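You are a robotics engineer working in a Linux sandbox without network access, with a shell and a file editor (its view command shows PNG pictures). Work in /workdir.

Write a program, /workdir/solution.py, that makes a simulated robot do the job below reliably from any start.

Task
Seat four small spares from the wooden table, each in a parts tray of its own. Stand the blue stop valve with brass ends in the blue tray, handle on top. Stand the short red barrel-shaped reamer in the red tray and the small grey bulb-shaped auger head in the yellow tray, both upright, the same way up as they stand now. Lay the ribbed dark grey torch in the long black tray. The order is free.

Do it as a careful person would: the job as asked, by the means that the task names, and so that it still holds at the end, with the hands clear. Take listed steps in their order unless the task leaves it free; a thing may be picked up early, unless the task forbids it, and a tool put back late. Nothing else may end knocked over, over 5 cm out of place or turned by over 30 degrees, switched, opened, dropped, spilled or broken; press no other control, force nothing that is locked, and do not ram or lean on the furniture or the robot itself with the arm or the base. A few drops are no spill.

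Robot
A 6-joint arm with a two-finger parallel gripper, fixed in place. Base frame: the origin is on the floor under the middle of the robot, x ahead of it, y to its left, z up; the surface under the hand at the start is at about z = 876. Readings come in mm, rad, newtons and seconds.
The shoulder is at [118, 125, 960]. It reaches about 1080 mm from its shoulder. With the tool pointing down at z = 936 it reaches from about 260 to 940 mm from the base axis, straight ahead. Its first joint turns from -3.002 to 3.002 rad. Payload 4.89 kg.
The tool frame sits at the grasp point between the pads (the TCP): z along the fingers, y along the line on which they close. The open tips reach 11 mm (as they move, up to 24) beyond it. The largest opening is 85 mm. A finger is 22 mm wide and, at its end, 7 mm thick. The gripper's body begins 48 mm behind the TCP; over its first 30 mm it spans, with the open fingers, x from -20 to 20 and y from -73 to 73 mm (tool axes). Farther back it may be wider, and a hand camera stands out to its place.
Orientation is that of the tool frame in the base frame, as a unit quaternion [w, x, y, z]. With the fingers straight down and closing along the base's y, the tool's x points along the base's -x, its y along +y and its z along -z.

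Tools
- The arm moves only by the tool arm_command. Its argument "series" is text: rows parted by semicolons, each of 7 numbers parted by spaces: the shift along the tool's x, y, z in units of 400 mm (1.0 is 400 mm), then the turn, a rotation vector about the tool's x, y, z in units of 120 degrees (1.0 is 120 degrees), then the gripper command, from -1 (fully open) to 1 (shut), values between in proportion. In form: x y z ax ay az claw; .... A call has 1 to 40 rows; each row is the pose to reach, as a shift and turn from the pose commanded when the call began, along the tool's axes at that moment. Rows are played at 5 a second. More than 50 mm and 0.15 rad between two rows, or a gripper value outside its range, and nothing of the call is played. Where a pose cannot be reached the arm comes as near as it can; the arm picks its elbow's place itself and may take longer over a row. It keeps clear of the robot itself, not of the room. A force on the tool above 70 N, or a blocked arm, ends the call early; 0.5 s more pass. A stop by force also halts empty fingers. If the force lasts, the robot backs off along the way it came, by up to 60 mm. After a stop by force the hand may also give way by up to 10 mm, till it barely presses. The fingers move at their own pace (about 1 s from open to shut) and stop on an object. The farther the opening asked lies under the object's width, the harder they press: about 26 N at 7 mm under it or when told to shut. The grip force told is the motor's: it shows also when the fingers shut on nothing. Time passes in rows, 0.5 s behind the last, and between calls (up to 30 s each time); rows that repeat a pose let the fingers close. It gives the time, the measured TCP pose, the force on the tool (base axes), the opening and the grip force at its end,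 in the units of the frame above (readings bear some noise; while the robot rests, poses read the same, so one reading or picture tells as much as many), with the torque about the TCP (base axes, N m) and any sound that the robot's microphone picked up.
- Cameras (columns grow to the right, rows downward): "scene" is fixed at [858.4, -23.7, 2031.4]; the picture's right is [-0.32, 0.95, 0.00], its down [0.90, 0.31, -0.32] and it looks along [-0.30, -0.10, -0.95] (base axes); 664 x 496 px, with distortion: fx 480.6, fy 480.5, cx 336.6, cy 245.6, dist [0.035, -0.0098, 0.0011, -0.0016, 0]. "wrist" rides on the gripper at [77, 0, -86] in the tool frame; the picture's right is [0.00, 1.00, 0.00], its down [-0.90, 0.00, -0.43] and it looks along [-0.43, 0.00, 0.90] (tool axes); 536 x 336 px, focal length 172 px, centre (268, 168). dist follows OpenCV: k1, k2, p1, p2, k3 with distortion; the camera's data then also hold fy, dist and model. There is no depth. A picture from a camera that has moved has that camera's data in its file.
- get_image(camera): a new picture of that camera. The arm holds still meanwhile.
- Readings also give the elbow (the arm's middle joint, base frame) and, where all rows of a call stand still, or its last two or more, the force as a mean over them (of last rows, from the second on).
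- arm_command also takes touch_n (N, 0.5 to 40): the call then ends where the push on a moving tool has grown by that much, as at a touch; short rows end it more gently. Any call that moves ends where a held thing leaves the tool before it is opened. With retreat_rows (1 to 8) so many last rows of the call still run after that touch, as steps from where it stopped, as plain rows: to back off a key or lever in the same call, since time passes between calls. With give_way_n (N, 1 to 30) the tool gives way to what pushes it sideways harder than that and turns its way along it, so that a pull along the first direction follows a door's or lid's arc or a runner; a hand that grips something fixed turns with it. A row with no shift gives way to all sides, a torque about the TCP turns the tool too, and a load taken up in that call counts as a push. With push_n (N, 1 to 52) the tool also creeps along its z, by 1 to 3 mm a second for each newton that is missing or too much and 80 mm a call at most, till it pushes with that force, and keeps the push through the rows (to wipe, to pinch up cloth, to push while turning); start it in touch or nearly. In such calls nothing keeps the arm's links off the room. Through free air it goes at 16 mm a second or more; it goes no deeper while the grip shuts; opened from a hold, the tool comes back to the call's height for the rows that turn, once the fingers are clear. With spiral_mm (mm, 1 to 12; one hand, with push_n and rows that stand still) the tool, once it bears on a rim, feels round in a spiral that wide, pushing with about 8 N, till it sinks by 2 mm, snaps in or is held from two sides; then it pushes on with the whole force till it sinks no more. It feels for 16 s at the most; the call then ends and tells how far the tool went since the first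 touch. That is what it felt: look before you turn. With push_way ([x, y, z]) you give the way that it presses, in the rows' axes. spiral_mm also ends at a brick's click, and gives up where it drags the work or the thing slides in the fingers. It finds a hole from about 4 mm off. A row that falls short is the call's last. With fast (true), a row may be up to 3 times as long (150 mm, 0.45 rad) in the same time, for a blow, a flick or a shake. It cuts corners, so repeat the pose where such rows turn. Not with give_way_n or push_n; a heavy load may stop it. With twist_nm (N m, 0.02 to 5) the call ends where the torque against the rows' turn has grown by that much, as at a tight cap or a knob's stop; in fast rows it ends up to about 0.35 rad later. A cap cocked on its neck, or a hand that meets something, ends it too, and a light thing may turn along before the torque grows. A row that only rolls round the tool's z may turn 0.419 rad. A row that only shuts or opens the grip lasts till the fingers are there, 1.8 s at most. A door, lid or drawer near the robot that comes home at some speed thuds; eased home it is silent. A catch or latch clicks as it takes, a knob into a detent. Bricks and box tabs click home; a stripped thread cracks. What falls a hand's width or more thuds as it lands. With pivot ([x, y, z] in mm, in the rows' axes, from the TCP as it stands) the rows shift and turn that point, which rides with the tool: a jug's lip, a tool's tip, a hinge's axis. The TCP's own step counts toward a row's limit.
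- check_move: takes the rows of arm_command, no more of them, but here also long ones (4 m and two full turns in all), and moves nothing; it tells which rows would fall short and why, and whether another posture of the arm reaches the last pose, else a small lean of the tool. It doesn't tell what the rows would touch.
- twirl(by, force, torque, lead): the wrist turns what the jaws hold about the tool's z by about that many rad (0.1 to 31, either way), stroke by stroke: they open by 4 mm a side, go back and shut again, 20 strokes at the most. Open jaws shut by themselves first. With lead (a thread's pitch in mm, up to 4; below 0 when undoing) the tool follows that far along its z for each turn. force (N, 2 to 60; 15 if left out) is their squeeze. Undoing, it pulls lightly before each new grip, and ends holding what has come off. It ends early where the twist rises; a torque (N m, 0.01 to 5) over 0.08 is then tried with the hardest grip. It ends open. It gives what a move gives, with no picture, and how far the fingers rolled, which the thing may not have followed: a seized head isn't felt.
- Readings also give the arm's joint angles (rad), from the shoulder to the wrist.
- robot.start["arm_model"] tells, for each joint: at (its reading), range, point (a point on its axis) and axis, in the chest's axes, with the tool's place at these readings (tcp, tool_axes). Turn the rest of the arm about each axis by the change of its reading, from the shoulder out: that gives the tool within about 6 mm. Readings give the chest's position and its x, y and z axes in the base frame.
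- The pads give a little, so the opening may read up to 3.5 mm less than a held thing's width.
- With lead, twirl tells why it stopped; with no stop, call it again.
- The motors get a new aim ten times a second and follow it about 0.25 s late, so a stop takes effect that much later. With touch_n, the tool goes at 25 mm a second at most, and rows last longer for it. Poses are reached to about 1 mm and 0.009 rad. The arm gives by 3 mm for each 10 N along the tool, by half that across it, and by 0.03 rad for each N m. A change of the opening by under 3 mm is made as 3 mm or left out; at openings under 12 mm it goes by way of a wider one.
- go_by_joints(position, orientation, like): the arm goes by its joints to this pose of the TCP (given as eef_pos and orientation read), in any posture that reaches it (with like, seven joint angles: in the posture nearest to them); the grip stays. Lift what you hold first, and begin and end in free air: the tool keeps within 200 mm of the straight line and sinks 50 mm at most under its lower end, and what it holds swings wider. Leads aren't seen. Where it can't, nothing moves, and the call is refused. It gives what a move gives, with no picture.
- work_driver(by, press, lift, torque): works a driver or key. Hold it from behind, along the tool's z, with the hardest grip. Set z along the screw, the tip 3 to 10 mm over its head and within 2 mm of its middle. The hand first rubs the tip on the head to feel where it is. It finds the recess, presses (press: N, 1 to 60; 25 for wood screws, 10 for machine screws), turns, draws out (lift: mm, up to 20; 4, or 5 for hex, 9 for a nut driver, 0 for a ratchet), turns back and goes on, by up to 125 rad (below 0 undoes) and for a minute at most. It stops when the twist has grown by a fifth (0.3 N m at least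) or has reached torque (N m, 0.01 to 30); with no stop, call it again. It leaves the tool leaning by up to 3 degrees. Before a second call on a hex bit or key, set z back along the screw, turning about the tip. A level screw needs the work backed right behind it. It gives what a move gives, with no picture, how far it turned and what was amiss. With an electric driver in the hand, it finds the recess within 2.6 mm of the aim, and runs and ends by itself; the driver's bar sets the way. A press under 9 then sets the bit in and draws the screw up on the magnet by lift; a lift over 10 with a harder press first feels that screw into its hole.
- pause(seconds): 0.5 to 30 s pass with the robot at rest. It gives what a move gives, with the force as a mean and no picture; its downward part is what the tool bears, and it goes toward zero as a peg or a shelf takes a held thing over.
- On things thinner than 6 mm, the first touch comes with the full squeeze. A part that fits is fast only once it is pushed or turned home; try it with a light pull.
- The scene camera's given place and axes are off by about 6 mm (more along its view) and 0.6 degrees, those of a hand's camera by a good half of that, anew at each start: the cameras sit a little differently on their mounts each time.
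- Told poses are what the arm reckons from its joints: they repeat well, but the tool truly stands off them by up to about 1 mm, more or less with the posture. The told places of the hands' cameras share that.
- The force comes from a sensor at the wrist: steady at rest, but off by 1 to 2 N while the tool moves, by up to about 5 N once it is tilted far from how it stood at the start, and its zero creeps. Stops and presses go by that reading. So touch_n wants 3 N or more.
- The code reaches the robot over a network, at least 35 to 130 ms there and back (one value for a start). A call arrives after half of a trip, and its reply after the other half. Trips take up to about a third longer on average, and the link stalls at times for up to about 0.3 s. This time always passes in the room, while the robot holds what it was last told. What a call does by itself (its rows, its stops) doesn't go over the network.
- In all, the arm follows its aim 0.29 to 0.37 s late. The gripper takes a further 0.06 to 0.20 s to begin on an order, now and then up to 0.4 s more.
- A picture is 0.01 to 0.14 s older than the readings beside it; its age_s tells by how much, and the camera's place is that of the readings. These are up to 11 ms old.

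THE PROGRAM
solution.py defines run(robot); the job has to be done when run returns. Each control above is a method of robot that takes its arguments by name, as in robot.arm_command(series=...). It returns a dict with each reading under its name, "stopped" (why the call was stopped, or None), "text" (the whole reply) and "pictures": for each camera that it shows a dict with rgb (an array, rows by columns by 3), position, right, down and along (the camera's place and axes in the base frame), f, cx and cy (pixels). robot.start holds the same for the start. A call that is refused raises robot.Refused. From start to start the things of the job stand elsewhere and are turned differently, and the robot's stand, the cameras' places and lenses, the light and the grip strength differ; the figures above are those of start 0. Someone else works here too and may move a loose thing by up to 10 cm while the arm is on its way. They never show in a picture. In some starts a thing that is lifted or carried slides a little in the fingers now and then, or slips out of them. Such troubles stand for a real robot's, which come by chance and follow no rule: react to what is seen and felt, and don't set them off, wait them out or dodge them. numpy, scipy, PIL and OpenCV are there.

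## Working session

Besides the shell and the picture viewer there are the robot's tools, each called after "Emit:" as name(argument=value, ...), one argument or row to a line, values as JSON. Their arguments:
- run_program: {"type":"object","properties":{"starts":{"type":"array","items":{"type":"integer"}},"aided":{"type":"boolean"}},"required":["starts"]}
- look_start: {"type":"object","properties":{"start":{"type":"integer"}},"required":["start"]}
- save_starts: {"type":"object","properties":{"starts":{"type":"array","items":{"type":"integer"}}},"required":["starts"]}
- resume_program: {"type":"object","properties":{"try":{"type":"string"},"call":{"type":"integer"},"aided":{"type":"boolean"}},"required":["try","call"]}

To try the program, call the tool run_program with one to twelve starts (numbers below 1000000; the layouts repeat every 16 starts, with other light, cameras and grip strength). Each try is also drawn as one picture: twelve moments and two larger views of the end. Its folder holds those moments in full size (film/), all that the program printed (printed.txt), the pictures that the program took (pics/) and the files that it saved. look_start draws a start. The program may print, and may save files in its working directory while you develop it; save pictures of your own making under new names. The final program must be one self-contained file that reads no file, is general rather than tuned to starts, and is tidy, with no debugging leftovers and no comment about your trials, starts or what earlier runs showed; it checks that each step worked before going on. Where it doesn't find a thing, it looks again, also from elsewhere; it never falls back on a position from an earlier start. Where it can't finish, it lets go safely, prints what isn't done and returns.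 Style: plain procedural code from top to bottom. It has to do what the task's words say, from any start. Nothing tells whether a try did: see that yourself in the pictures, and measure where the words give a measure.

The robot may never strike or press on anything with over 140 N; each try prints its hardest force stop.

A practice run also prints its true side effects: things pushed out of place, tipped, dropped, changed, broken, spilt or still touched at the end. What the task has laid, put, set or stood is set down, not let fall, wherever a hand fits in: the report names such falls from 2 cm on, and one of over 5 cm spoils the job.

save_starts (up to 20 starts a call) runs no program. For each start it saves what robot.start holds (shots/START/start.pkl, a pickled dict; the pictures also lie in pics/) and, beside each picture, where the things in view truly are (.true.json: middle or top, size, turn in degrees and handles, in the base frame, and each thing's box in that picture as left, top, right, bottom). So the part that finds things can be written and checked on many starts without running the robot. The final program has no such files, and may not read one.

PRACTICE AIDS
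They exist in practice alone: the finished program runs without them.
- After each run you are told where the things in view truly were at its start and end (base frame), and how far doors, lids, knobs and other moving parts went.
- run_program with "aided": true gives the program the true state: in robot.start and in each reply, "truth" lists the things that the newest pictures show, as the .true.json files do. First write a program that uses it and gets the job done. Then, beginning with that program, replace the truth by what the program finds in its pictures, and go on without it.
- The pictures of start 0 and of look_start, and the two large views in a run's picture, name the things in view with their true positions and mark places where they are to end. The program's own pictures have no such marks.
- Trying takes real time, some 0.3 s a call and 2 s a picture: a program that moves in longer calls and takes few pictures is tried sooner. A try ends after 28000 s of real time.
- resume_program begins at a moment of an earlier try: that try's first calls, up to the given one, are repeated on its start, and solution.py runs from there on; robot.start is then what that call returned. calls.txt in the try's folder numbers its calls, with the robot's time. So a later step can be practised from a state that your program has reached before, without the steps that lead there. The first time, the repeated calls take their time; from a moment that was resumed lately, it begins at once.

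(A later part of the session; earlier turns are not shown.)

```bash
cd /workdir && cat dev/p3_plan.py
```

```text
# ---------------------------------------------------------------- the arm and the hand

CAMERA = np.array([77.0, 0.0, -86.0])
FULL_OPENING = 85.0
GRIP_MARGIN = 20.0


def tool_axes(pose):
    """A pose is (x, y, z, yaw, pitch, roll). Pitch leans the fingers towards the yaw; roll tips the closing line."""
    pose = np.asarray(pose)
    return turn(2, pose[..., 3]) @ turn(0, pose[..., 5]) @ turn(1, -pose[..., 4]) @ np.diag([-1.0, 1.0, -1.0])


def attitude(axes):
    """Yaw, pitch and roll of the given tool axes."""
    yaw = np.arctan2(-axes[..., 0, 1], axes[..., 1, 1])
    return np.stack([yaw, np.arctan2(-axes[..., 2, 0], -axes[..., 2, 2]), np.arcsin(np.clip(axes[..., 2, 1], -1, 1))], -1)


def carried(poses, points):
    """Points given in the tool's axes, in the base frame at each pose."""
    return points @ np.swapaxes(tool_axes(poses), -1, -2) + poses[..., None, :3]


def arm_sizes(start):
    """The link lengths of the arm, from its model."""
    model = start["arm_model"]
    points, axes = np.array(model["point"]), np.array(model["axis"])
    tcp, along = np.array(model["tcp"]), np.array(model["tool_axes"])[:, 2]
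    hand = (tcp - points[5]) @ along
    wrist = tcp - hand * along

    def across(a, b):
        return np.linalg.norm(np.cross(b - a, axes[1]))

    return SimpleNamespace(shoulder=points[0] + start["chest position"], hand=hand, side=(wrist - points[0]) @ axes[1],
                           upper=across(points[1], points[3]), fore=across(points[3], points[4]),
                           link=across(points[4], wrist), roll_limit=model["range"][6][1] - 0.12)


def posture(arm, poses):
    """For each pose: whether the arm reaches it with ease, and the middles of its wrist joints."""
    axes = tool_axes(poses)
    wrist = poses[:, :3] - arm.hand * axes[..., 2] - arm.shoulder
    radius = np.maximum(np.hypot(wrist[:, 0], wrist[:, 1]), arm.side + 1)
    swing = np.arctan2(wrist[:, 1], wrist[:, 0]) - np.arcsin(arm.side / radius)
    normal = np.c_[-np.sin(swing), np.cos(swing), 0 * swing]
    link = np.cross(axes[..., 2], normal)
    link /= np.linalg.norm(link, axis=1, keepdims=True) + 1e-9
    second = wrist - arm.link * link
    first = second - arm.side * normal
    elbow = np.arccos(np.clip(((first ** 2).sum(1) - arm.upper ** 2 - arm.fore ** 2) / (2 * arm.upper * arm.fore), -1, 1))
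    roll = np.arctan2((np.cross(-link, axes[..., 0]) * axes[..., 2]).sum(1), -(link * axes[..., 0]).sum(1))
    roll = swing - poses[:, 3] + wrap(roll - swing + poses[:, 3])
    easy = ((elbow > 0.42) & (elbow < 2.6) & (abs(roll) < arm.roll_limit) & (radius > 270)
            & (abs((axes[..., 2] * normal).sum(1)) < 0.9))
    return easy, np.stack([wrist, second, first], 1) + arm.shoulder


def tip_reach(opening):
    """How far the fingertips stand beyond the TCP at this opening."""
    return np.sqrt(57.2 ** 2 - (opening / 2 - 5.4) ** 2) - 32.5


def hand_blocks(opening):
    """The fingers, their links and the palm as boxes in the tool's axes."""
    half, tip = opening / 2, tip_reach(opening)
    finger = [((-11, 11), (half, half + 8), (tip - 14, tip)),
              ((-11, 11), (half, half + 17), (tip - 40, tip - 16)),
              ((-18, 18), (half, half + 31), (tip - 62, tip - 44)),
              ((-20, 20), (0, max(half + 31, 66)), (-90, -50))]
    return finger + [(x, (-y[1], -y[0]), z) for x, y, z in finger]


def hand_points(opening):
    """Points on the outside of the hand, its camera and the last link, in the tool's axes."""
    points = []
    for spans in hand_blocks(opening) + [((42, 95), (-24, 24), (-112, -72))]:
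        box = grid(*(np.linspace(low, high, int((high - low) / 12) + 2) for low, high in spans))
        points.append(box[(box[:, 2] == spans[2][1]) | np.isin(box[:, 0], spans[0]) & (box[:, 2] == spans[2][0])])
    return np.vstack(points + [ring(2, level, 43 if level > -140 else 48, 20) for level in range(-72, -260, -24)])


# ---------------------------------------------------------------- the height map

MAP_CORNER = np.array([50.0, -1150.0])
MAP_SHAPE = (430, 650)
CELL = 3.0
BARE = -1000.0
MARGINS = np.array([0.0, 3, 6, 9, 12, 18, 24])
JOINT_RADIUS = 63


def cells(points):
    index = np.clip(np.rint((points[..., :2] - MAP_CORNER) / CELL), 0, np.array(MAP_SHAPE) - 1).astype(int)
    return index[..., 0], index[..., 1]


def widened(image, radius):
    side = 2 * int(round(radius / CELL)) + 1
    return cv2.dilate(image, cv2.getStructuringElement(cv2.MORPH_ELLIPSE, (side, side)))


def relief(thing):
    """The thing's own height map."""
    image = np.full(MAP_SHAPE, BARE, np.float32)
    pieces = [points @ thing.axes.T + thing.at for _, points in MODELS[thing.name].pieces]
    for points in sorted(pieces, key=lambda piece: piece[:, 2].max()):
        fill_hull(image, ((points[:, :2] - MAP_CORNER) / CELL)[:, ::-1], float(points[:, 2].max()))
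    return image


def map_points(world, points):
    """Enter new surface points; they replace what was known there, but for tall things, which may overhang."""
    seen = np.full(MAP_SHAPE, BARE, np.float32)
    np.maximum.at(seen, cells(points), np.float32(points[:, 2]))
    seen = np.where(seen > BARE, seen, cv2.erode(cv2.dilate(seen, np.ones((3, 3))), np.ones((3, 3))))
    keep = (seen == BARE) | (world.heights > np.maximum(seen, TABLE + 115))
    world.heights = np.where(keep, world.heights, seen)


def forget(world, thing):
    """Take the thing's own surface out of the height map."""
    top = outline(thing)[:, 2].max()
    world.heights[(widened(relief(thing), 12) > BARE) & (world.heights < top + 15)] = BARE


def obstacles(world, without=None):
    """Heights of all that stands on the table, widened by each of the margins and by a joint's radius."""
    for thing in world.things.values():
        forget(world, thing)
    heights = np.where(world.heights > TABLE + 9, world.heights, np.float32(BARE))
    for thing in world.things.values():
        if thing.name != without:
            own = relief(thing)
            if thing.name in TRAYS:
                own[own < TABLE + TRAYS[thing.name].floor + 1] = BARE
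                own[own > BARE] = TABLE + TRAYS[thing.name].height
            heights = np.maximum(heights, own)
    return np.stack([widened(heights, radius) for radius in (*MARGINS, JOINT_RADIUS)], -1)


def room(world, maps, poses, points, floor=TABLE):
    """The free space round the tool's points at each pose, up to 24; negative in a clash or out of reach."""
    easy, joints = posture(world.arm, poses)
    result = np.full(len(poses), -1000.0)
    for chunk in np.array_split(np.flatnonzero(easy), 1 + easy.sum() // 300) if easy.any() else ():
        where = carried(poses[chunk], points)
        gaps = np.maximum(MARGINS, where[..., 2:] - maps[cells(where)][..., :-1]).min(-1)
        over_floor = np.where(points[:, 2] > -30, 24, where[..., 2] - floor).min(1)
        under = np.maximum(maps[cells(joints[chunk])][..., -1], TABLE)
        over_joints = (joints[chunk, :, 2] - JOINT_RADIUS - under).min(1)
        result[chunk] = np.minimum(gaps.min(1) - 0.3 * (gaps <= 0).sum(1), np.minimum(over_floor, over_joints))
    return result


# ---------------------------------------------------------------- planning

def bearing(point):
    return np.arctan2(point[1], point[0])


def raised(poses, height):
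    return poses + np.multiply.outer(height, [0, 0, 1, 0, 0, 0])


def plan_look(world, point, distance, lowest):
    """A pose from which the hand's camera sees the point from above, clear of the fingers."""
    options = grid(bearing(point) + np.arange(-180, 151, 15) * DEG, np.array([-34, -26, -18, -10, 0, 12]) * DEG, [0], (1, 1.15, 1.3))
    poses = np.c_[np.zeros((len(options), 3)), options[:, :3]]
    axes = tool_axes(poses)
    rays = axes @ [-np.sin(10 * DEG), 0, np.cos(10 * DEG)]
    poses[:, :3] = point - rays * distance * options[:, 3:] - axes @ CAMERA
    maps, hand = obstacles(world), hand_points(FULL_OPENING)
    space = np.min([room(world, maps, sidestep(poses, side), hand) for side in (-32, 32)], axis=0)
    cost = (2 * (24 - space) + 40 * np.arccos(np.clip(-rays[:, 2], -1, 1)) + 60 * options[:, 3]
            + 2 * abs(poses[:, 3] - world.pose[3]) + np.maximum(lowest - poses[:, 2], 0))
    return poses[cost.argmin()] if space[cost.argmin()] > 10 else None


def sidestep(poses, distance):
    return poses + np.concatenate([tool_axes(poses)[..., 1] * distance, 0 * poses[..., :3]], -1)


def righted_pitch(part, poses):
    """The tool's pitch once the part, gripped at these poses, is turned the way it has to end."""
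    level = poses * [1, 1, 1, 1, 1, 0]
    return attitude(PARTS[part.name].rests[0].axes @ part.axes.T @ tool_axes(level))[..., 1]


def plan_grip(world, maps, part, right):
    """The best grip on the part, or None; with `right`, one by which it can be turned the way it has to end."""
    how = PARTS[part.name].rests[part.state]
    middle = part.at + part.axes @ how.grip
    yaws, rolls = bearing(middle) + np.arange(-180, 180, 10) * DEG, [0]
    if how.closing is not None:
        line = part.axes[:, how.closing]
        yaws = np.arctan2(-line[0], line[1]) + np.arange(-2, 3) * np.pi
        rolls = np.arange(-18, 19, 6) * DEG if part.state == 0 else [0]
    pitches = np.arange(-70, 56, 5) if right and part.state else np.arange(-35, 26, 5)
    yaw, pitch, roll, tip = grid(yaws, pitches * DEG, rolls, how.tips).T
    poses = np.c_[np.tile(middle, (len(yaw), 1)), yaw, pitch, roll]
    headroom = middle[2] - part.floor - tip - 11 * abs(np.sin(pitch)) - (how.width / 2 + 12) * abs(np.sin(roll))
    depth = np.clip(headroom / np.cos(pitch), 8 if part.state else -4, 24)
    poses[:, :3] += tool_axes(poses)[..., 2] * (depth - tip_reach(how.width))[:, None]
    poses[:, 2] += np.maximum(depth * np.cos(pitch) - headroom, 0)
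    lift = outline(part)[:, 2].max() - part.floor - tip + 14
    space = room(world, maps, poses, hand_points(how.width + GRIP_MARGIN), part.floor)
    space[~posture(world.arm, raised(poses, lift))[0]] = -1000
    cost = (crowding(space) + 0.25 * (tip - how.tips[0]) + np.where(pitch > 0, 14, 9) * abs(pitch) + 40 * abs(roll)
            + 0.7 * abs(yaw - world.pose[3]))
    if right and part.state:
        after = righted_pitch(part, poses)
        space[(after < -52 * DEG) | (after > 46 * DEG)] = -1000
        cost = crowding(space) + 0.25 * (tip - how.tips[0]) + 15 * abs(after) + 10 * abs(pitch)
    k = cost.argmin()
    return SimpleNamespace(pose=poses[k], lift=lift[k], space=space[k], cost=cost[k]) if space[k] > 0 else None


def crowding(space):
    return np.maximum(18 - space, 0) ** 2 / 10


def plan_set_down(world, maps, held, spots, state, floor, tray_name=None):
    """The best pose for setting the held part down in the given rest, near one of the spots (x, y, cost), or None."""
    name = held.name
    axes = PARTS[name].rests[state].axes @ held.axes.T
    _, pitch, roll = attitude(axes)
    index, yaw = grid(range(len(spots)), bearing(spots[0]) + np.arange(-180, 180, 10) * DEG).T
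    spots = spots[index.astype(int)]
    level = placed(name, state, 0, 0, 0, floor).at[2]
    poses = np.c_[spots[:, :2], np.tile([level], len(yaw)), yaw, np.tile([pitch, roll], (len(yaw), 1))]
    poses[:, :3] -= tool_axes(poses) @ held.at
    lift = max(outline(placed(name, state, 0, 0, 0, floor))[:, 2].max() - floor, TRAYS[tray_name].height if tray_name else 40)
    lift += 25 - (floor - TABLE)
    space = room(world, maps, poses, np.vstack([hand_points(held.width + GRIP_MARGIN), load_points(held)]), floor)
    space[~posture(world.arm, raised(poses, lift))[0]] = -1000
    cost = crowding(space) + spots[:, 2] + 0.7 * abs(yaw - world.pose[3])
    k = cost.argmin()
    return SimpleNamespace(pose=poses[k], lift=lift, space=space[k], state=state, floor=floor) if space[k] > 3 else None


def load_points(held):
    return corners(held.name)[::2] @ held.axes.T + held.at


def tray_spots(tray_thing):
    offsets = grid(np.arange(-45, 46, 9), np.arange(-45, 46, 9), [0])
    return np.c_[(offsets @ tray_thing.axes.T + tray_thing.at)[:, :2], 0.12 * np.linalg.norm(offsets, axis=1)]


def path_rows(corners_of_path, step):
    """Poses along straight legs, easing in and out of each leg."""
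    rows = []
    for a, b in zip(corners_of_path, corners_of_path[1:]):
        length = max(np.linalg.norm(b[:3] - a[:3]) / step, abs(b[3:] - a[3:]).sum() / 0.14)
        if length > 0.01:
            share = np.linspace(0, 1, int(1.3 * length) + 3)[1:, None]
            rows.extend(a + (b - a) * (0.4 * share + 0.6 * share ** 2 * (3 - 2 * share)))
    return np.array(rows or corners_of_path[-1:])


def plan_path(world, goal, lowest=0):
    """The corners of a clear way to the goal: straight if it can be, else higher up and nearer to the base."""
    maps, start = obstacles(world), world.pose
    points = hand_points(max(world.opening, world.reply["width"]))
    if world.held:
        points = np.vstack([points, load_points(world.held)])
    best, best_cost = [start, goal], np.inf
    for height, radius in itertools.product((0, 1010, 1040, 1070, 1110, 1160, 1220), (2000, 900, 820, 740, 660)):
        inner = []
        for end in (start, goal):
            via = end.copy()
            via[:2] *= min(1, radius / np.hypot(*end[:2]))
            via[2] = max(via[2], height)
            inner.append(via)
        path = [start, *inner, goal]
        rows = path_rows(path, 15)
        nearness = np.min([np.linalg.norm((rows - end) * [1, 1, 1, 100, 100, 100], axis=1) for end in (start, goal)], axis=0)
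        lack = np.minimum(3 + nearness / 3, 24) - room(world, maps, rows, points)
        cost = 60 * max(lack[nearness > 8].max(initial=0), 0) + np.linalg.norm(np.diff(path, axis=0)[:, :3], axis=1).sum()
        if cost < best_cost:
            best, best_cost = path, cost
    return best
```

```bash
cd /workdir && cat dev/p4_act.py dev/wrap.py
```

```text
# ---------------------------------------------------------------- moving and looking

class Setback(Exception):
    """A step did not work; the part has to be looked for afresh."""


def take_reading(world, reply):
    w, x, y, z = reply["orientation"]
    world.reply = reply
    world.axes = Rotation.from_quat([x, y, z, w]).as_matrix()
    world.pose = np.r_[reply["eef_pos"], attitude(world.axes)]
    near = reply["joint angles"][0] - reply["joint angles"][6]
    world.pose[3] = near + wrap(world.pose[3] - near)


def play(world, rows, **options):
    """Play poses as rows; returns why the arm stopped early, or None."""
    claw = 1 - 2 * world.opening / FULL_OPENING
    rows = np.vstack([rows, rows[-1]])
    for chunk in np.array_split(rows, 1 + (len(rows) - 1) // 40):
        shifts = (chunk[:, :3] - world.pose[:3]) @ world.axes / 400
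        turns = Rotation.from_matrix(world.axes.T @ tool_axes(chunk)).as_rotvec() / (120 * DEG)
        series = "; ".join(" ".join(f"{value:.5f}" for value in (*row, claw)) for row in np.c_[shifts, turns])
        take_reading(world, world.robot.arm_command(series=series, **options))
        if world.reply["stopped"]:
            return world.reply["stopped"]
    return None


def set_opening(world, opening):
    world.opening = opening
    play(world, world.pose[None])


def move(world, path, step=40):
    """Follow a path through free air; the hand has to arrive, and with what it holds."""
    stopped = play(world, path_rows(path, step))
    if world.held and abs(world.reply["width"] - world.held.width) > 12:
        world.lost = world.held.name
        world.held = None
        raise Setback("it slipped out of the fingers")
    if stopped or np.linalg.norm(world.pose[:3] - path[-1][:3]) > 12:
        raise Setback(f"the arm did not arrive ({stopped})")


def travel(world, goal):
    move(world, plan_path(world, goal), 30 if world.held else 40)


def feel_down(world, goal, step, force):
    """Go straight to the goal in even steps; returns whether a touch ended the way."""
    share = np.linspace(0, 1, int(np.linalg.norm(goal[:3] - world.pose[:3]) / step) + 2)[1:, None]
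    return bool(play(world, world.pose + (goal - world.pose) * share, touch_n=force))


def hand_view(world):
    """A picture from the hand's camera, with the hand itself blanked out."""
    view = make_view(world.robot.get_image(camera="wrist")["pictures"]["wrist"], world.mount)
    clear = np.ones(view.rgb.shape[:2], np.float32)
    for spans in hand_blocks(world.reply["width"]) + [((-38, 38), (-42, 42), (-80, -62))]:
        fill_hull(clear, project(view, carried(world.pose, grid(*spans))), 0.0)
    clear = cv2.erode(clear, np.ones((7, 7)))
    view.maps = {key: image * clear for key, image in view.maps.items()}
    return view


def scene_view(world):
    return make_view(world.robot.get_image(camera="scene")["pictures"]["scene"])


def look(world, point, distance=240, lowest=0):
    """Two views of the point, side by side, which also go into the height map; none if it is out of reach."""
    pose = plan_look(world, point, distance, lowest)
    if pose is None:
        return []
    world.opening = FULL_OPENING
    half = min(0.09 * distance, 30)
    first, second = sorted((sidestep(pose, side) for side in (-half, half)), key=lambda p: np.linalg.norm(p - world.pose))
    travel(world, first)
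    views = [hand_view(world)]
    move(world, [world.pose, second])
    views.append(hand_view(world))
    map_points(world, stereo_points(*views))
    return views


def polar(radius, degrees):
    return np.array([radius * np.cos(degrees * DEG), radius * np.sin(degrees * DEG), TABLE])


def survey(world):
    """Look over the work space from high up, set the hand's camera right, and note where things seem to be."""
    stations = [(470, 12), (470, -20), (500, -52), (830, -42), (830, -15), (830, 12)]
    if bearing(world.pose) < -0.3:
        stations = stations[2::-1] + stations[:2:-1]
    pairs = [pair for pair in (look(world, polar(*station), 390, 1170) for station in stations) if pair]
    world.mount = finger_offset(sum(pairs, [])[::-1], world.pose[:3], world.axes, world.reply["width"])
    for view in sum(pairs, []):
        view.at = view.at + world.mount @ view.axes
    return pairs


def is_on_table(world, thing):
    """Whether the height map allows the thing here: within reach, on the table, and not sunk in something tall."""
    if not 280 < np.hypot(*thing.at[:2]) < 1120:
        return False
    here = world.heights[cells(thing.at + grid(range(-12, 13, 3), range(-12, 13, 3), [0]))]
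    around = world.heights[cells(thing.at + grid(range(-180, 181, 9), range(-180, 181, 9), [0]))]
    return (here > outline(thing)[:, 2].max() + 20).mean() < 0.3 and (abs(around - TABLE) < 7).mean() > 0.03


def leads(world, name, groups, states=(0,)):
    """The likely places of the thing in the groups of views, the best first."""
    found = []
    for views in groups:
        camera = views[0].at
        middle, radius = (camera, 330) if camera[2] < TABLE + 600 else (polar(650, -12), 700)
        found += search(name, views, world.things, np.r_[middle[:2], TABLE], radius, 5 if name in PARTS else 2, states)
    distinct = []
    for thing in sorted(found, key=lambda thing: -thing.score):
        if is_on_table(world, thing) and all(np.linalg.norm(thing.at - other.at) > 40 for other in distinct):
            distinct.append(thing)
    return distinct


# ---------------------------------------------------------------- the steps

SURE = 0.45


def find_trays(world, groups):
    for name in TRAYS:
        found = leads(world, name, groups)
        if found and found[0].score > SURE:
            world.things[name] = found[0]


def update_trays(world, views):
    """Follow the trays that these views show well."""
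    for name in TRAYS:
        old = world.things.get(name)
        if old and np.linalg.norm((old.at - views[0].at)[:2]) < 200:
            new = refine(old, views)
            if new.score < 0.6:
                new = max([new] + search(name, views, {}, old.at, 160, 2), key=lambda thing: thing.score)
            if new.score > 0.6:
                world.things[name] = new


def inspect(world, name, point):
    """Look closely at a place; returns the part if it is there or nearby."""
    views = look(world, np.r_[point[:2], floor_at(world.things, point) + 20])
    if not views:
        return None
    update_trays(world, views)
    found = search(name, views, world.things, point, 190, 5, range(len(PARTS[name].rests)))
    return found[0] if found and found[0].score > SURE else None


def locate(world, name):
    """Find the part by a close look: where it was last, else at the best leads."""
    places = [thing.at for thing in world.leads[name]]
    for point in places[:4]:
        part = inspect(world, name, point)
        if part and np.linalg.norm((part.at - point)[:2]) > 50:
            part = inspect(world, name, part.at)
        if part:
            world.things[name] = part
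            world.leads[name] = [part]
            return part
    raise Setback("it was not found")


def pick_up(world, part):
    name = part.name
    how = PARTS[name].rests[part.state]
    grip = plan_grip(world, obstacles(world, name), part, True)
    if not grip:
        raise Setback("there is no room for the fingers")
    world.opening = how.width + GRIP_MARGIN
    travel(world, raised(grip.pose, grip.lift))
    seen = refine(part, [hand_view(world)])
    if seen.score < 0.6 * part.score:
        raise Setback("it has been moved")
    shift = np.r_[seen.at - part.at, wrap(seen.yaw - part.yaw), 0, 0]
    part = world.things[name] = seen
    goal = grip.pose + shift
    if np.linalg.norm(shift[:3]) > 2:
        move(world, [world.pose, raised(goal, grip.lift)])
    touched = feel_down(world, goal, 5, 6)
    if touched and world.pose[2] - goal[2] > 3:
        move(world, [world.pose, raised(goal, grip.lift)])
        raise Setback("the hand touched something on its way down")
    hand_view(world)
    set_opening(world, 0)
    if abs(world.reply["width"] - how.width) > 6:
        set_opening(world, how.width + GRIP_MARGIN)
        move(world, [world.pose, raised(goal, grip.lift)])
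        raise Setback("the fingers did not close on it")
    level = tool_axes(world.pose * [1, 1, 1, 1, 1, 0])
    middle = part.at + part.axes @ how.grip
    at = (middle - world.pose[:3]) @ world.axes - level.T @ part.axes @ how.grip
    world.held = SimpleNamespace(name=name, at=at * [1, 0, 1], axes=level.T @ part.axes, width=world.reply["width"], state=part.state)
    forget(world, world.things.pop(name))
    move(world, [world.pose, raised(goal, grip.lift)], 15)
    hand_view(world)


def set_down(world, plan):
    held = world.held
    move(world, [world.pose, raised(plan.pose, 24)], 15)
    feel_down(world, raised(plan.pose, -8), 2, 4)
    hand_view(world)
    world.held = None
    set_opening(world, held.width + GRIP_MARGIN)
    at = world.pose[:3] + world.axes @ held.at
    world.leads[held.name] = [placed(held.name, plan.state, *at[:2], 0, plan.floor)]
    move(world, [world.pose, raised(plan.pose, plan.lift)], 15)


def deliver(world):
    held = world.held
    tray_name = PARTS[held.name].tray
    for _ in range(3):
        box = world.things[tray_name]
        plan = plan_set_down(world, obstacles(world), held, tray_spots(box), 0, TABLE + TRAYS[tray_name].floor, tray_name)
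        travel(world, raised(plan.pose, plan.lift))
        update_trays(world, [hand_view(world)])
        if np.linalg.norm(world.things[tray_name].at - box.at) < 5:
            break
    set_down(world, plan)


def seat(world, name):
    for _ in range(3):
        try:
            part = locate(world, name)
            if part.state == 0 and holder(world.things, part.at) == PARTS[name].tray:
                return True
            pick_up(world, part)
            deliver(world)
        except Setback as trouble:
            print(f"{name}: {trouble}")
            if world.lost:
                world.lost = None
                scene_view(world)
                world.leads[name] = [SimpleNamespace(at=world.pose[:3].copy())]
                move(world, [world.pose, raised(world.pose, 40)])
    return False


def run(robot):
    world = SimpleNamespace(robot=robot, arm=arm_sizes(robot.start), mount=np.zeros(3), opening=FULL_OPENING, held=None,
                            heights=np.full(MAP_SHAPE, BARE, np.float32), things={}, leads={}, lost=None)
    take_reading(world, robot.start)
    groups = survey(world) + [[scene_view(world)]]
    find_trays(world, groups)
    for name in PARTS:
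        world.leads[name] = leads(world, name, groups)
    for name in PARTS:
        if world.leads[name]:
            world.things[name] = world.leads[name][0]
    for name in PARTS:
        print(name, seat(world, name))


# ---- dev wrapper
import pickle as _pk, sys as _sys, time as _tm
_TN={'torch':'inspection torch','valve':'blue stop valve','reamer':'hand reamer','auger head':'auger head','blue tray':'25 mm weld cap bin','red tray':'25 mm weld bend bin','yellow tray':'15 mm brass cap bin','black tray':'black accessory tray'}
_L=open('log.txt','w');_D=[];_T={};_W=[None];_N=[0]
np.set_printoptions(precision=1,suppress=True,linewidth=250)
def _log(*a): print(*a,file=_L,flush=True)
_print=print
def print(*a,**k):
    _print(*a,**k)
    if 'file' not in k:_print('PRINT',*a,file=_L,flush=True)
def _fmt(x):
    if isinstance(x,list): return '['+' | '.join(_fmt(y) for y in x[:4])+']'
    if isinstance(x,SimpleNamespace):
        if hasattr(x,'score'):
            t=_T.get(_TN[x.name]);e=(x.at[:2]-t.get('centre',t.get('top'))[:2]) if t else ''
            return f'{x.name} s{x.state} {x.score:.2f} at {x.at} yaw {np.degrees(x.yaw):.0f} err {e}'
        if hasattr(x,'pose') and hasattr(x,'space'): return f'pose {x.pose[:3]} {np.degrees(x.pose[3:])} space {x.space:.1f} lift {x.lift:.0f}'
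        if hasattr(x,'at') and hasattr(x,'axes') and hasattr(x,'width'): return f'held {x.name} {x.at} {np.degrees(attitude(x.axes.T))}'
        return '.'
    return str(x)
def _trace(n):
    if n not in globals(): return
    f=globals()[n]
    def g(*a,**k):
        r=f(*a,**k);_log('  >',n,*[x for x in a if isinstance(x,str)],_fmt(r));return r
    globals()[n]=g
for _n in('leads','search_','inspect','plan_grip','plan_set_down','finger_offset','plan_look_','recheck','check_hold'):_trace(_n)
_search=search
def search(*a,**k):
    r=_search(*a,**k)
    if _sys._getframe(1).f_code.co_name!='leads':_log('  > search',_fmt(r))
    return r
_refine=refine
def refine(*a,**k):
    r=_refine(*a,**k)
    if _sys._getframe(1).f_code.co_name not in('search','<genexpr>'):_log('  > refine',_fmt(r))
    return r
_tr=take_reading
def take_reading(w,r): _W[0]=w;_tr(w,r)
def _who():
    f=_sys._getframe(2);o=[]
    while f and f.f_code.co_name!='run':
        if f.f_code.co_name not in('g','play','<genexpr>','<listcomp>'):o.append(f.f_code.co_name)
        f=f.f_back
    return '<'.join(o[:4])
class _R:
    def __init__(s,r): s.r=r;s.start=r.start;s.Refused=r.Refused
    def __getattr__(s,n):
        def g(**k):
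            r=getattr(s.r,n)(**k);_N[0]+=1
            for t in r.get('truth') or []:
                if 'centre' in t or t['name'] not in _T or 'top' in _T[t['name']]:_T[t['name']]=t
            if n=='get_image':
                w=_W[0];p=dict(r['pictures'][k['camera']]);who=_who()
                _D.append(dict(n=_N[0],who=who,cam=k['camera'],pic=p,truth=r.get('truth'),pose=w.pose.copy(),axes=w.axes.copy(),width=w.reply['width'],mount=w.mount.copy(),held=w.held and dict(vars(w.held)),things={a:dict(vars(b)) for a,b in w.things.items()}))
                tr=[f"{a}:{t['centre']} y{t['yaw']:.0f} t{t['tilt']}" for t in r.get('truth') or [] for a in PARTS if _TN[a]==t['name'] and np.hypot(*(np.array(t['centre'][:2])-w.pose[:2]))<(250 if k['camera']=='wrist' else 9e9)]
                _log(_N[0],'IMG',k['camera'],who,*tr)
            elif 'eef_pos' in r:
                _log(_N[0],n[:3],_who(),f"t{r['time']}",r['eef_pos'],'w',r['width'],'F',r['ft_force'],'q',r['joint angles'][3],r['joint angles'][6],r['stopped'] or '',*[l for l in r['text'].split('\n') if not l.startswith(('time','eef','orient','ft_','torque:','width','grip_f','joint','elbow','chest'))])
            return r
        return g
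_run=run
def run(robot):
    for t in robot.start.get('truth') or []:_T[t['name']]=t
    try:_run(_R(robot))
    finally:
        for d in _D:d['pic']['rgb']=cv2.imencode('.png',d['pic']['rgb'])[1]
        _pk.dump(dict(D=_D,heights=_W[0].heights,start={k:v for k,v in robot.start.items() if k!='pictures'}),open('data.pkl','wb'))
        _log('cpu',_tm.process_time())
```

```bash
cd /workdir && grep -v survey runs/006_start0/log.txt | cut -c1-230 | sed 's/joints allow a turn[^]]*]//' | sed -n '1,60p'; ls runs runs/006_start0
```

```text
  > finger_offset [ 2.8 -3.1  0.1]
25 IMG scene scene_view valve:[915.0, -100.0, 908.0] y-90 t0 reamer:[894.0, 3.0, 901.0] y-25 t0 auger head:[641.0, -216.0, 910.0] y165 t0 torch:[713.0, -588.0, 895.0] y-130 t4
  > leads blue tray [blue tray s0 0.88 at [ 423.3 -122.5  876. ] yaw 91 err [3.3 7.5] | blue tray s0 0.42 at [ 973.7 -528.   876. ] yaw 251 err [ 553.7 -398. ] | blue tray s0 0.13 at [ 880.8 -119.5  876. ] yaw -3 err [460.8  10.5]
  > leads red tray [red tray s0 0.84 at [414.5 105.5 876. ] yaw -2 err [-5.5 -4.5] | red tray s0 0.47 at [405.8  27.4 876. ] yaw 2 err [-14.2 -82.6] | red tray s0 0.19 at [733.3 144.  876. ] yaw 93 err [313.3  34. ] | red tray s0 
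  > leads yellow tray [yellow tray s0 0.94 at [ 664.6 -364.7  876. ] yaw 2 err [-5.4  5.3]]
  > leads black tray [black tray s0 0.82 at [ 436.8 -445.   876. ] yaw 1 err [6.8 5. ] | black tray s0 0.68 at [ 387.5 -462.1  876. ] yaw 2 err [-42.5 -12.1] | black tray s0 0.30 at [ 362.3 -123.7  876. ] yaw 91 err [-67.7 326.3] 
  > leads torch [torch s0 0.64 at [ 711.2 -584.4  895.5] yaw 230 err [-1.8  3.6] | torch s0 0.50 at [ 791.7 -161.9  895.5] yaw 269 err [ 78.7 426.1] | torch s0 0.47 at [271.3 102.2 895.5] yaw 275 err [-441.7  690.2] | torch s0 0.4
  > leads valve [valve s0 0.82 at [ 903.1 -104.3  897.5] yaw 91 err [-11.9  -4.3] | valve s0 0.33 at [489.1 -34.7 901.5] yaw -1 err [-425.9   65.3] | valve s0 0.31 at [511.3 -75.8 901.5] yaw 100 err [-403.7   24.2] | valve s0 0.30
  > leads reamer [reamer s0 1.00 at [892.7   5.7 901. ] yaw 0 err [-1.3  2.7] | reamer s0 0.32 at [799.3  79.7 901. ] yaw 0 err [-94.7  76.7] | reamer s0 0.30 at [311.1  25.9 905. ] yaw 0 err [-582.9   22.9] | reamer s0 0.26 at [ 
  > leads auger head [auger head s0 0.56 at [ 626.3 -224.1  902. ] yaw 0 err [-14.7  -8.1] | auger head s0 0.32 at [ 548.6 -144.9  902. ] yaw 0 err [-92.4  71.1] | auger head s0 0.29 at [ 888.3 -307.1  902. ] yaw 0 err [247.3 -91.
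26 arm move<travel<look<inspect t68.3 [709.3, -520.2, 1038.0] w 85.3 F [-0.5, 0.1, -0.9] q 0.822 -2.756 
27 IMG wrist hand_view<look<inspect<locate torch:[713.0, -588.0, 895.0] y-130 t4
28 arm move<look<inspect<locate t69.9 [669.7, -534.3, 1038.2] w 85.3 F [-0.7, -0.2, -0.6] q 0.949 -2.796 
29 IMG wrist hand_view<look<inspect<locate torch:[713.0, -588.0, 895.0] y-130 t4
  > search [torch s0 0.64 at [ 711.6 -586.5  895.5] yaw 230 err [-1.4  1.5] | torch s0 0.64 at [ 711.2 -586.9  895.5] yaw 230 err [-1.8  1.1] | torch s0 0.40 at [ 886.1 -647.4  895.5] yaw 203 err [173.1 -59.4]]
  > inspect torch torch s0 0.64 at [ 711.6 -586.5  895.5] yaw 230 err [-1.4  1.5]
  > plan_grip pose [ 711.4 -586.7  906. ] [ 50.3 -20.    0. ] space 24.0 lift 53
30 arm move<travel<pick_up<seat t76.3 [710.4, -586.7, 958.7] w 52.6 F [-0.8, 0.1, -0.3] q 0.433 -1.682 
31 IMG wrist hand_view<pick_up<seat torch:[713.0, -588.0, 895.0] y-130 t4
  > refine torch s0 0.63 at [ 713.6 -582.5  895.5] yaw 230 err [0.6 5.5]
32 arm move<pick_up<seat t77.8 [713.2, -582.8, 958.9] w 52.6 F [-1.3, -0.2, -0.9] q 0.422 -1.669 
33 arm feel_down<pick_up<seat t80.8 [714.1, -582.7, 906.1] w 52.6 F [-0.8, -0.9, -0.6] q 0.552 -1.667 
34 IMG wrist hand_view<pick_up<seat torch:[713.0, -588.0, 895.0] y-130 t4
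35 arm set_opening<pick_up<seat t82.6 [714.1, -582.7, 906.4] w 31.3 F [-0.5, -1.0, -0.1] q 0.552 -1.669  mean force: [-0.66, -1.01, -0.47]
36 arm move<pick_up<seat t84.5 [713.8, -582.5, 958.2] w 0.0 F [-1.2, -0.5, -1.4] q 0.426 -1.669 stopped in row 7: the held thing left the tool; the commanded pose is now the measured one stopped in row 7: the held thing left the t
PRINT torch: it slipped out of the fingers
37 IMG scene scene_view<seat valve:[915.0, -100.0, 908.0] y-90 t0 reamer:[894.0, 3.0, 901.0] y-25 t0 auger head:[641.0, -216.0, 910.0] y165 t0 torch:[707.0, -582.0, 895.0] y-131 t18
38 arm move<seat t86.2 [713.0, -582.1, 998.4] w 0.0 F [-0.8, -0.9, -0.5] q 0.267 -1.669 
39 arm move<travel<look<inspect t89.4 [687.1, -524.5, 1038.5] w 85.3 F [-0.1, -0.5, -0.6] q 0.86 -2.506 
40 IMG wrist hand_view<look<inspect<locate torch:[707.0, -582.0, 895.0] y-131 t18
41 arm move<look<inspect<locate t91.0 [729.0, -519.0, 1037.5] w 85.3 F [-2.3, -0.1, 0.0] q 0.675 -2.463 
42 IMG wrist hand_view<look<inspect<locate torch:[707.0, -582.0, 895.0] y-131 t18
  > search [torch s0 0.64 at [ 705.5 -580.8  895.5] yaw 229 err [-1.5  1.2] | torch s0 0.63 at [ 705.5 -581.   895.5] yaw 229 err [-1.5  1. ] | torch s0 0.34 at [ 820.5 -681.7  895.5] yaw 38 err [113.5 -99.7]]
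  > inspect torch torch s0 0.64 at [ 705.5 -580.8  895.5] yaw 229 err [-1.5  1.2]
  > plan_grip pose [ 702.8 -583.8  903.7] [49.  0.  0.] space 24.0 lift 53
43 arm move<travel<pick_up<seat t97.1 [703.0, -584.3, 956.1] w 52.6 F [-0.4, -0.2, 0.2] q 0.487 -1.754 
44 IMG wrist hand_view<pick_up<seat torch:[707.0, -582.0, 895.0] y-131 t18
  > refine torch s0 0.65 at [ 707.  -579.3  895.5] yaw 229 err [-0.   2.7]
45 arm move<pick_up<seat t98.6 [705.1, -582.6, 956.6] w 52.6 F [-0.5, -0.2, -0.2] q 0.457 -1.744 
46 arm feel_down<pick_up<seat t101.7 [704.4, -582.2, 904.0] w 52.6 F [-0.4, -0.8, -0.2] q 0.597 -1.744 
47 IMG wrist hand_view<pick_up<seat torch:[707.0, -582.0, 895.0] y-131 t18
48 arm set_opening<pick_up<seat t103.5 [704.5, -582.2, 904.2] w 33.5 F [-0.7, -0.9, -0.1] q 0.595 -1.744  mean force: [-0.36, -0.55, 0.05]
49 arm move<pick_up<seat t105.2 [703.7, -582.5, 956.9] w 0.0 F [-0.9, -1.0, -0.7] q 0.469 -1.745 stopped in row 7: the held thing left the tool; the commanded pose is now the measured one stopped in row 7: the held thing left the 
PRINT torch: it slipped out of the fingers
50 IMG scene scene_view<seat valve:[915.0, -100.0, 908.0] y-90 t0 reamer:[894.0, 3.0, 901.0] y-25 t0 auger head:[641.0, -216.0, 910.0] y165 t0 torch:[706.0, -577.0, 895.0] y-135 t19
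51 arm move<seat t106.8 [703.5, -581.8, 996.4] w 0.0 F [-0.1, -0.1, -0.8] q 0.312 -1.744 
52 arm move<travel<look<inspect t109.8 [693.3, -519.6, 1038.5] w 85.3 F [-1.6, -0.9, -0.5] q 0.799 -2.224 
53 IMG wrist hand_view<look<inspect<locate torch:[706.0, -577.0, 895.0] y-135 t18
54 arm move<look<inspect<locate t111.5 [735.2, -525.7, 1038.1] w 85.3 F [-0.8, -0.1, -1.0] q 0.524 -2.183 
55 IMG wrist hand_view<look<inspect<locate torch:[706.0, -577.0, 895.0] y-135 t18
  > search [torch s0 0.64 at [ 704.5 -575.   895.5] yaw 226 err [-1.5  2. ] | torch s0 0.63 at [ 705.2 -574.8  895.5] yaw 225 err [-0.8  2.2] | torch s0 0.31 at [ 818.4 -687.3  895.5] yaw 83 err [ 112.4 -110.3]]
  > inspect torch torch s0 0.64 at [ 704.5 -575.   895.5] yaw 226 err [-1.5  2. ]
  > plan_grip pose [ 708.5 -570.8  909.7] [ 46.3 -35.    0. ] space 7.4 lift 49
56 arm move<travel<pick_up<seat t118.2 [708.2, -570.7, 958.2] w 51.8 F [-1.3, -1.4, -1.0] q 0.475 -1.52 
57 IMG wrist hand_view<pick_up<seat torch:[706.0, -577.0, 895.0] y-135 t18
  > refine torch s0 0.60 at [ 706.5 -572.   895.5] yaw 226 err [0.5 5. ]
58 arm move<pick_up<seat t119.7 [710.7, -569.0, 958.5] w 51.8 F [-1.2, -0.7, -1.3] q 0.454 -1.513 
59 arm feel_down<pick_up<seat t122.6 [710.4, -567.5, 910.0] w 51.8 F [-2.1, -0.1, -0.4] q 0.541 -1.503 
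60 IMG wrist hand_view<pick_up<seat torch:[706.0, -577.0, 895.0] y-135 t18
61 arm set_opening<pick_up<seat t124.4 [710.5, -567.5, 910.4] w 33.8 F [-2.6, -0.3, 2.6] q 0.541 -1.503  mean force: [-2.32, -0.33, 1.03]
runs:
002_start0
003_start0
003_start13
003_start2
004_start0
004_start13
004_start2
006_start0

runs/006_start0:
calls.txt
data.pkl
film
film.png
log.txt
pics
printed.txt
solution.py
```

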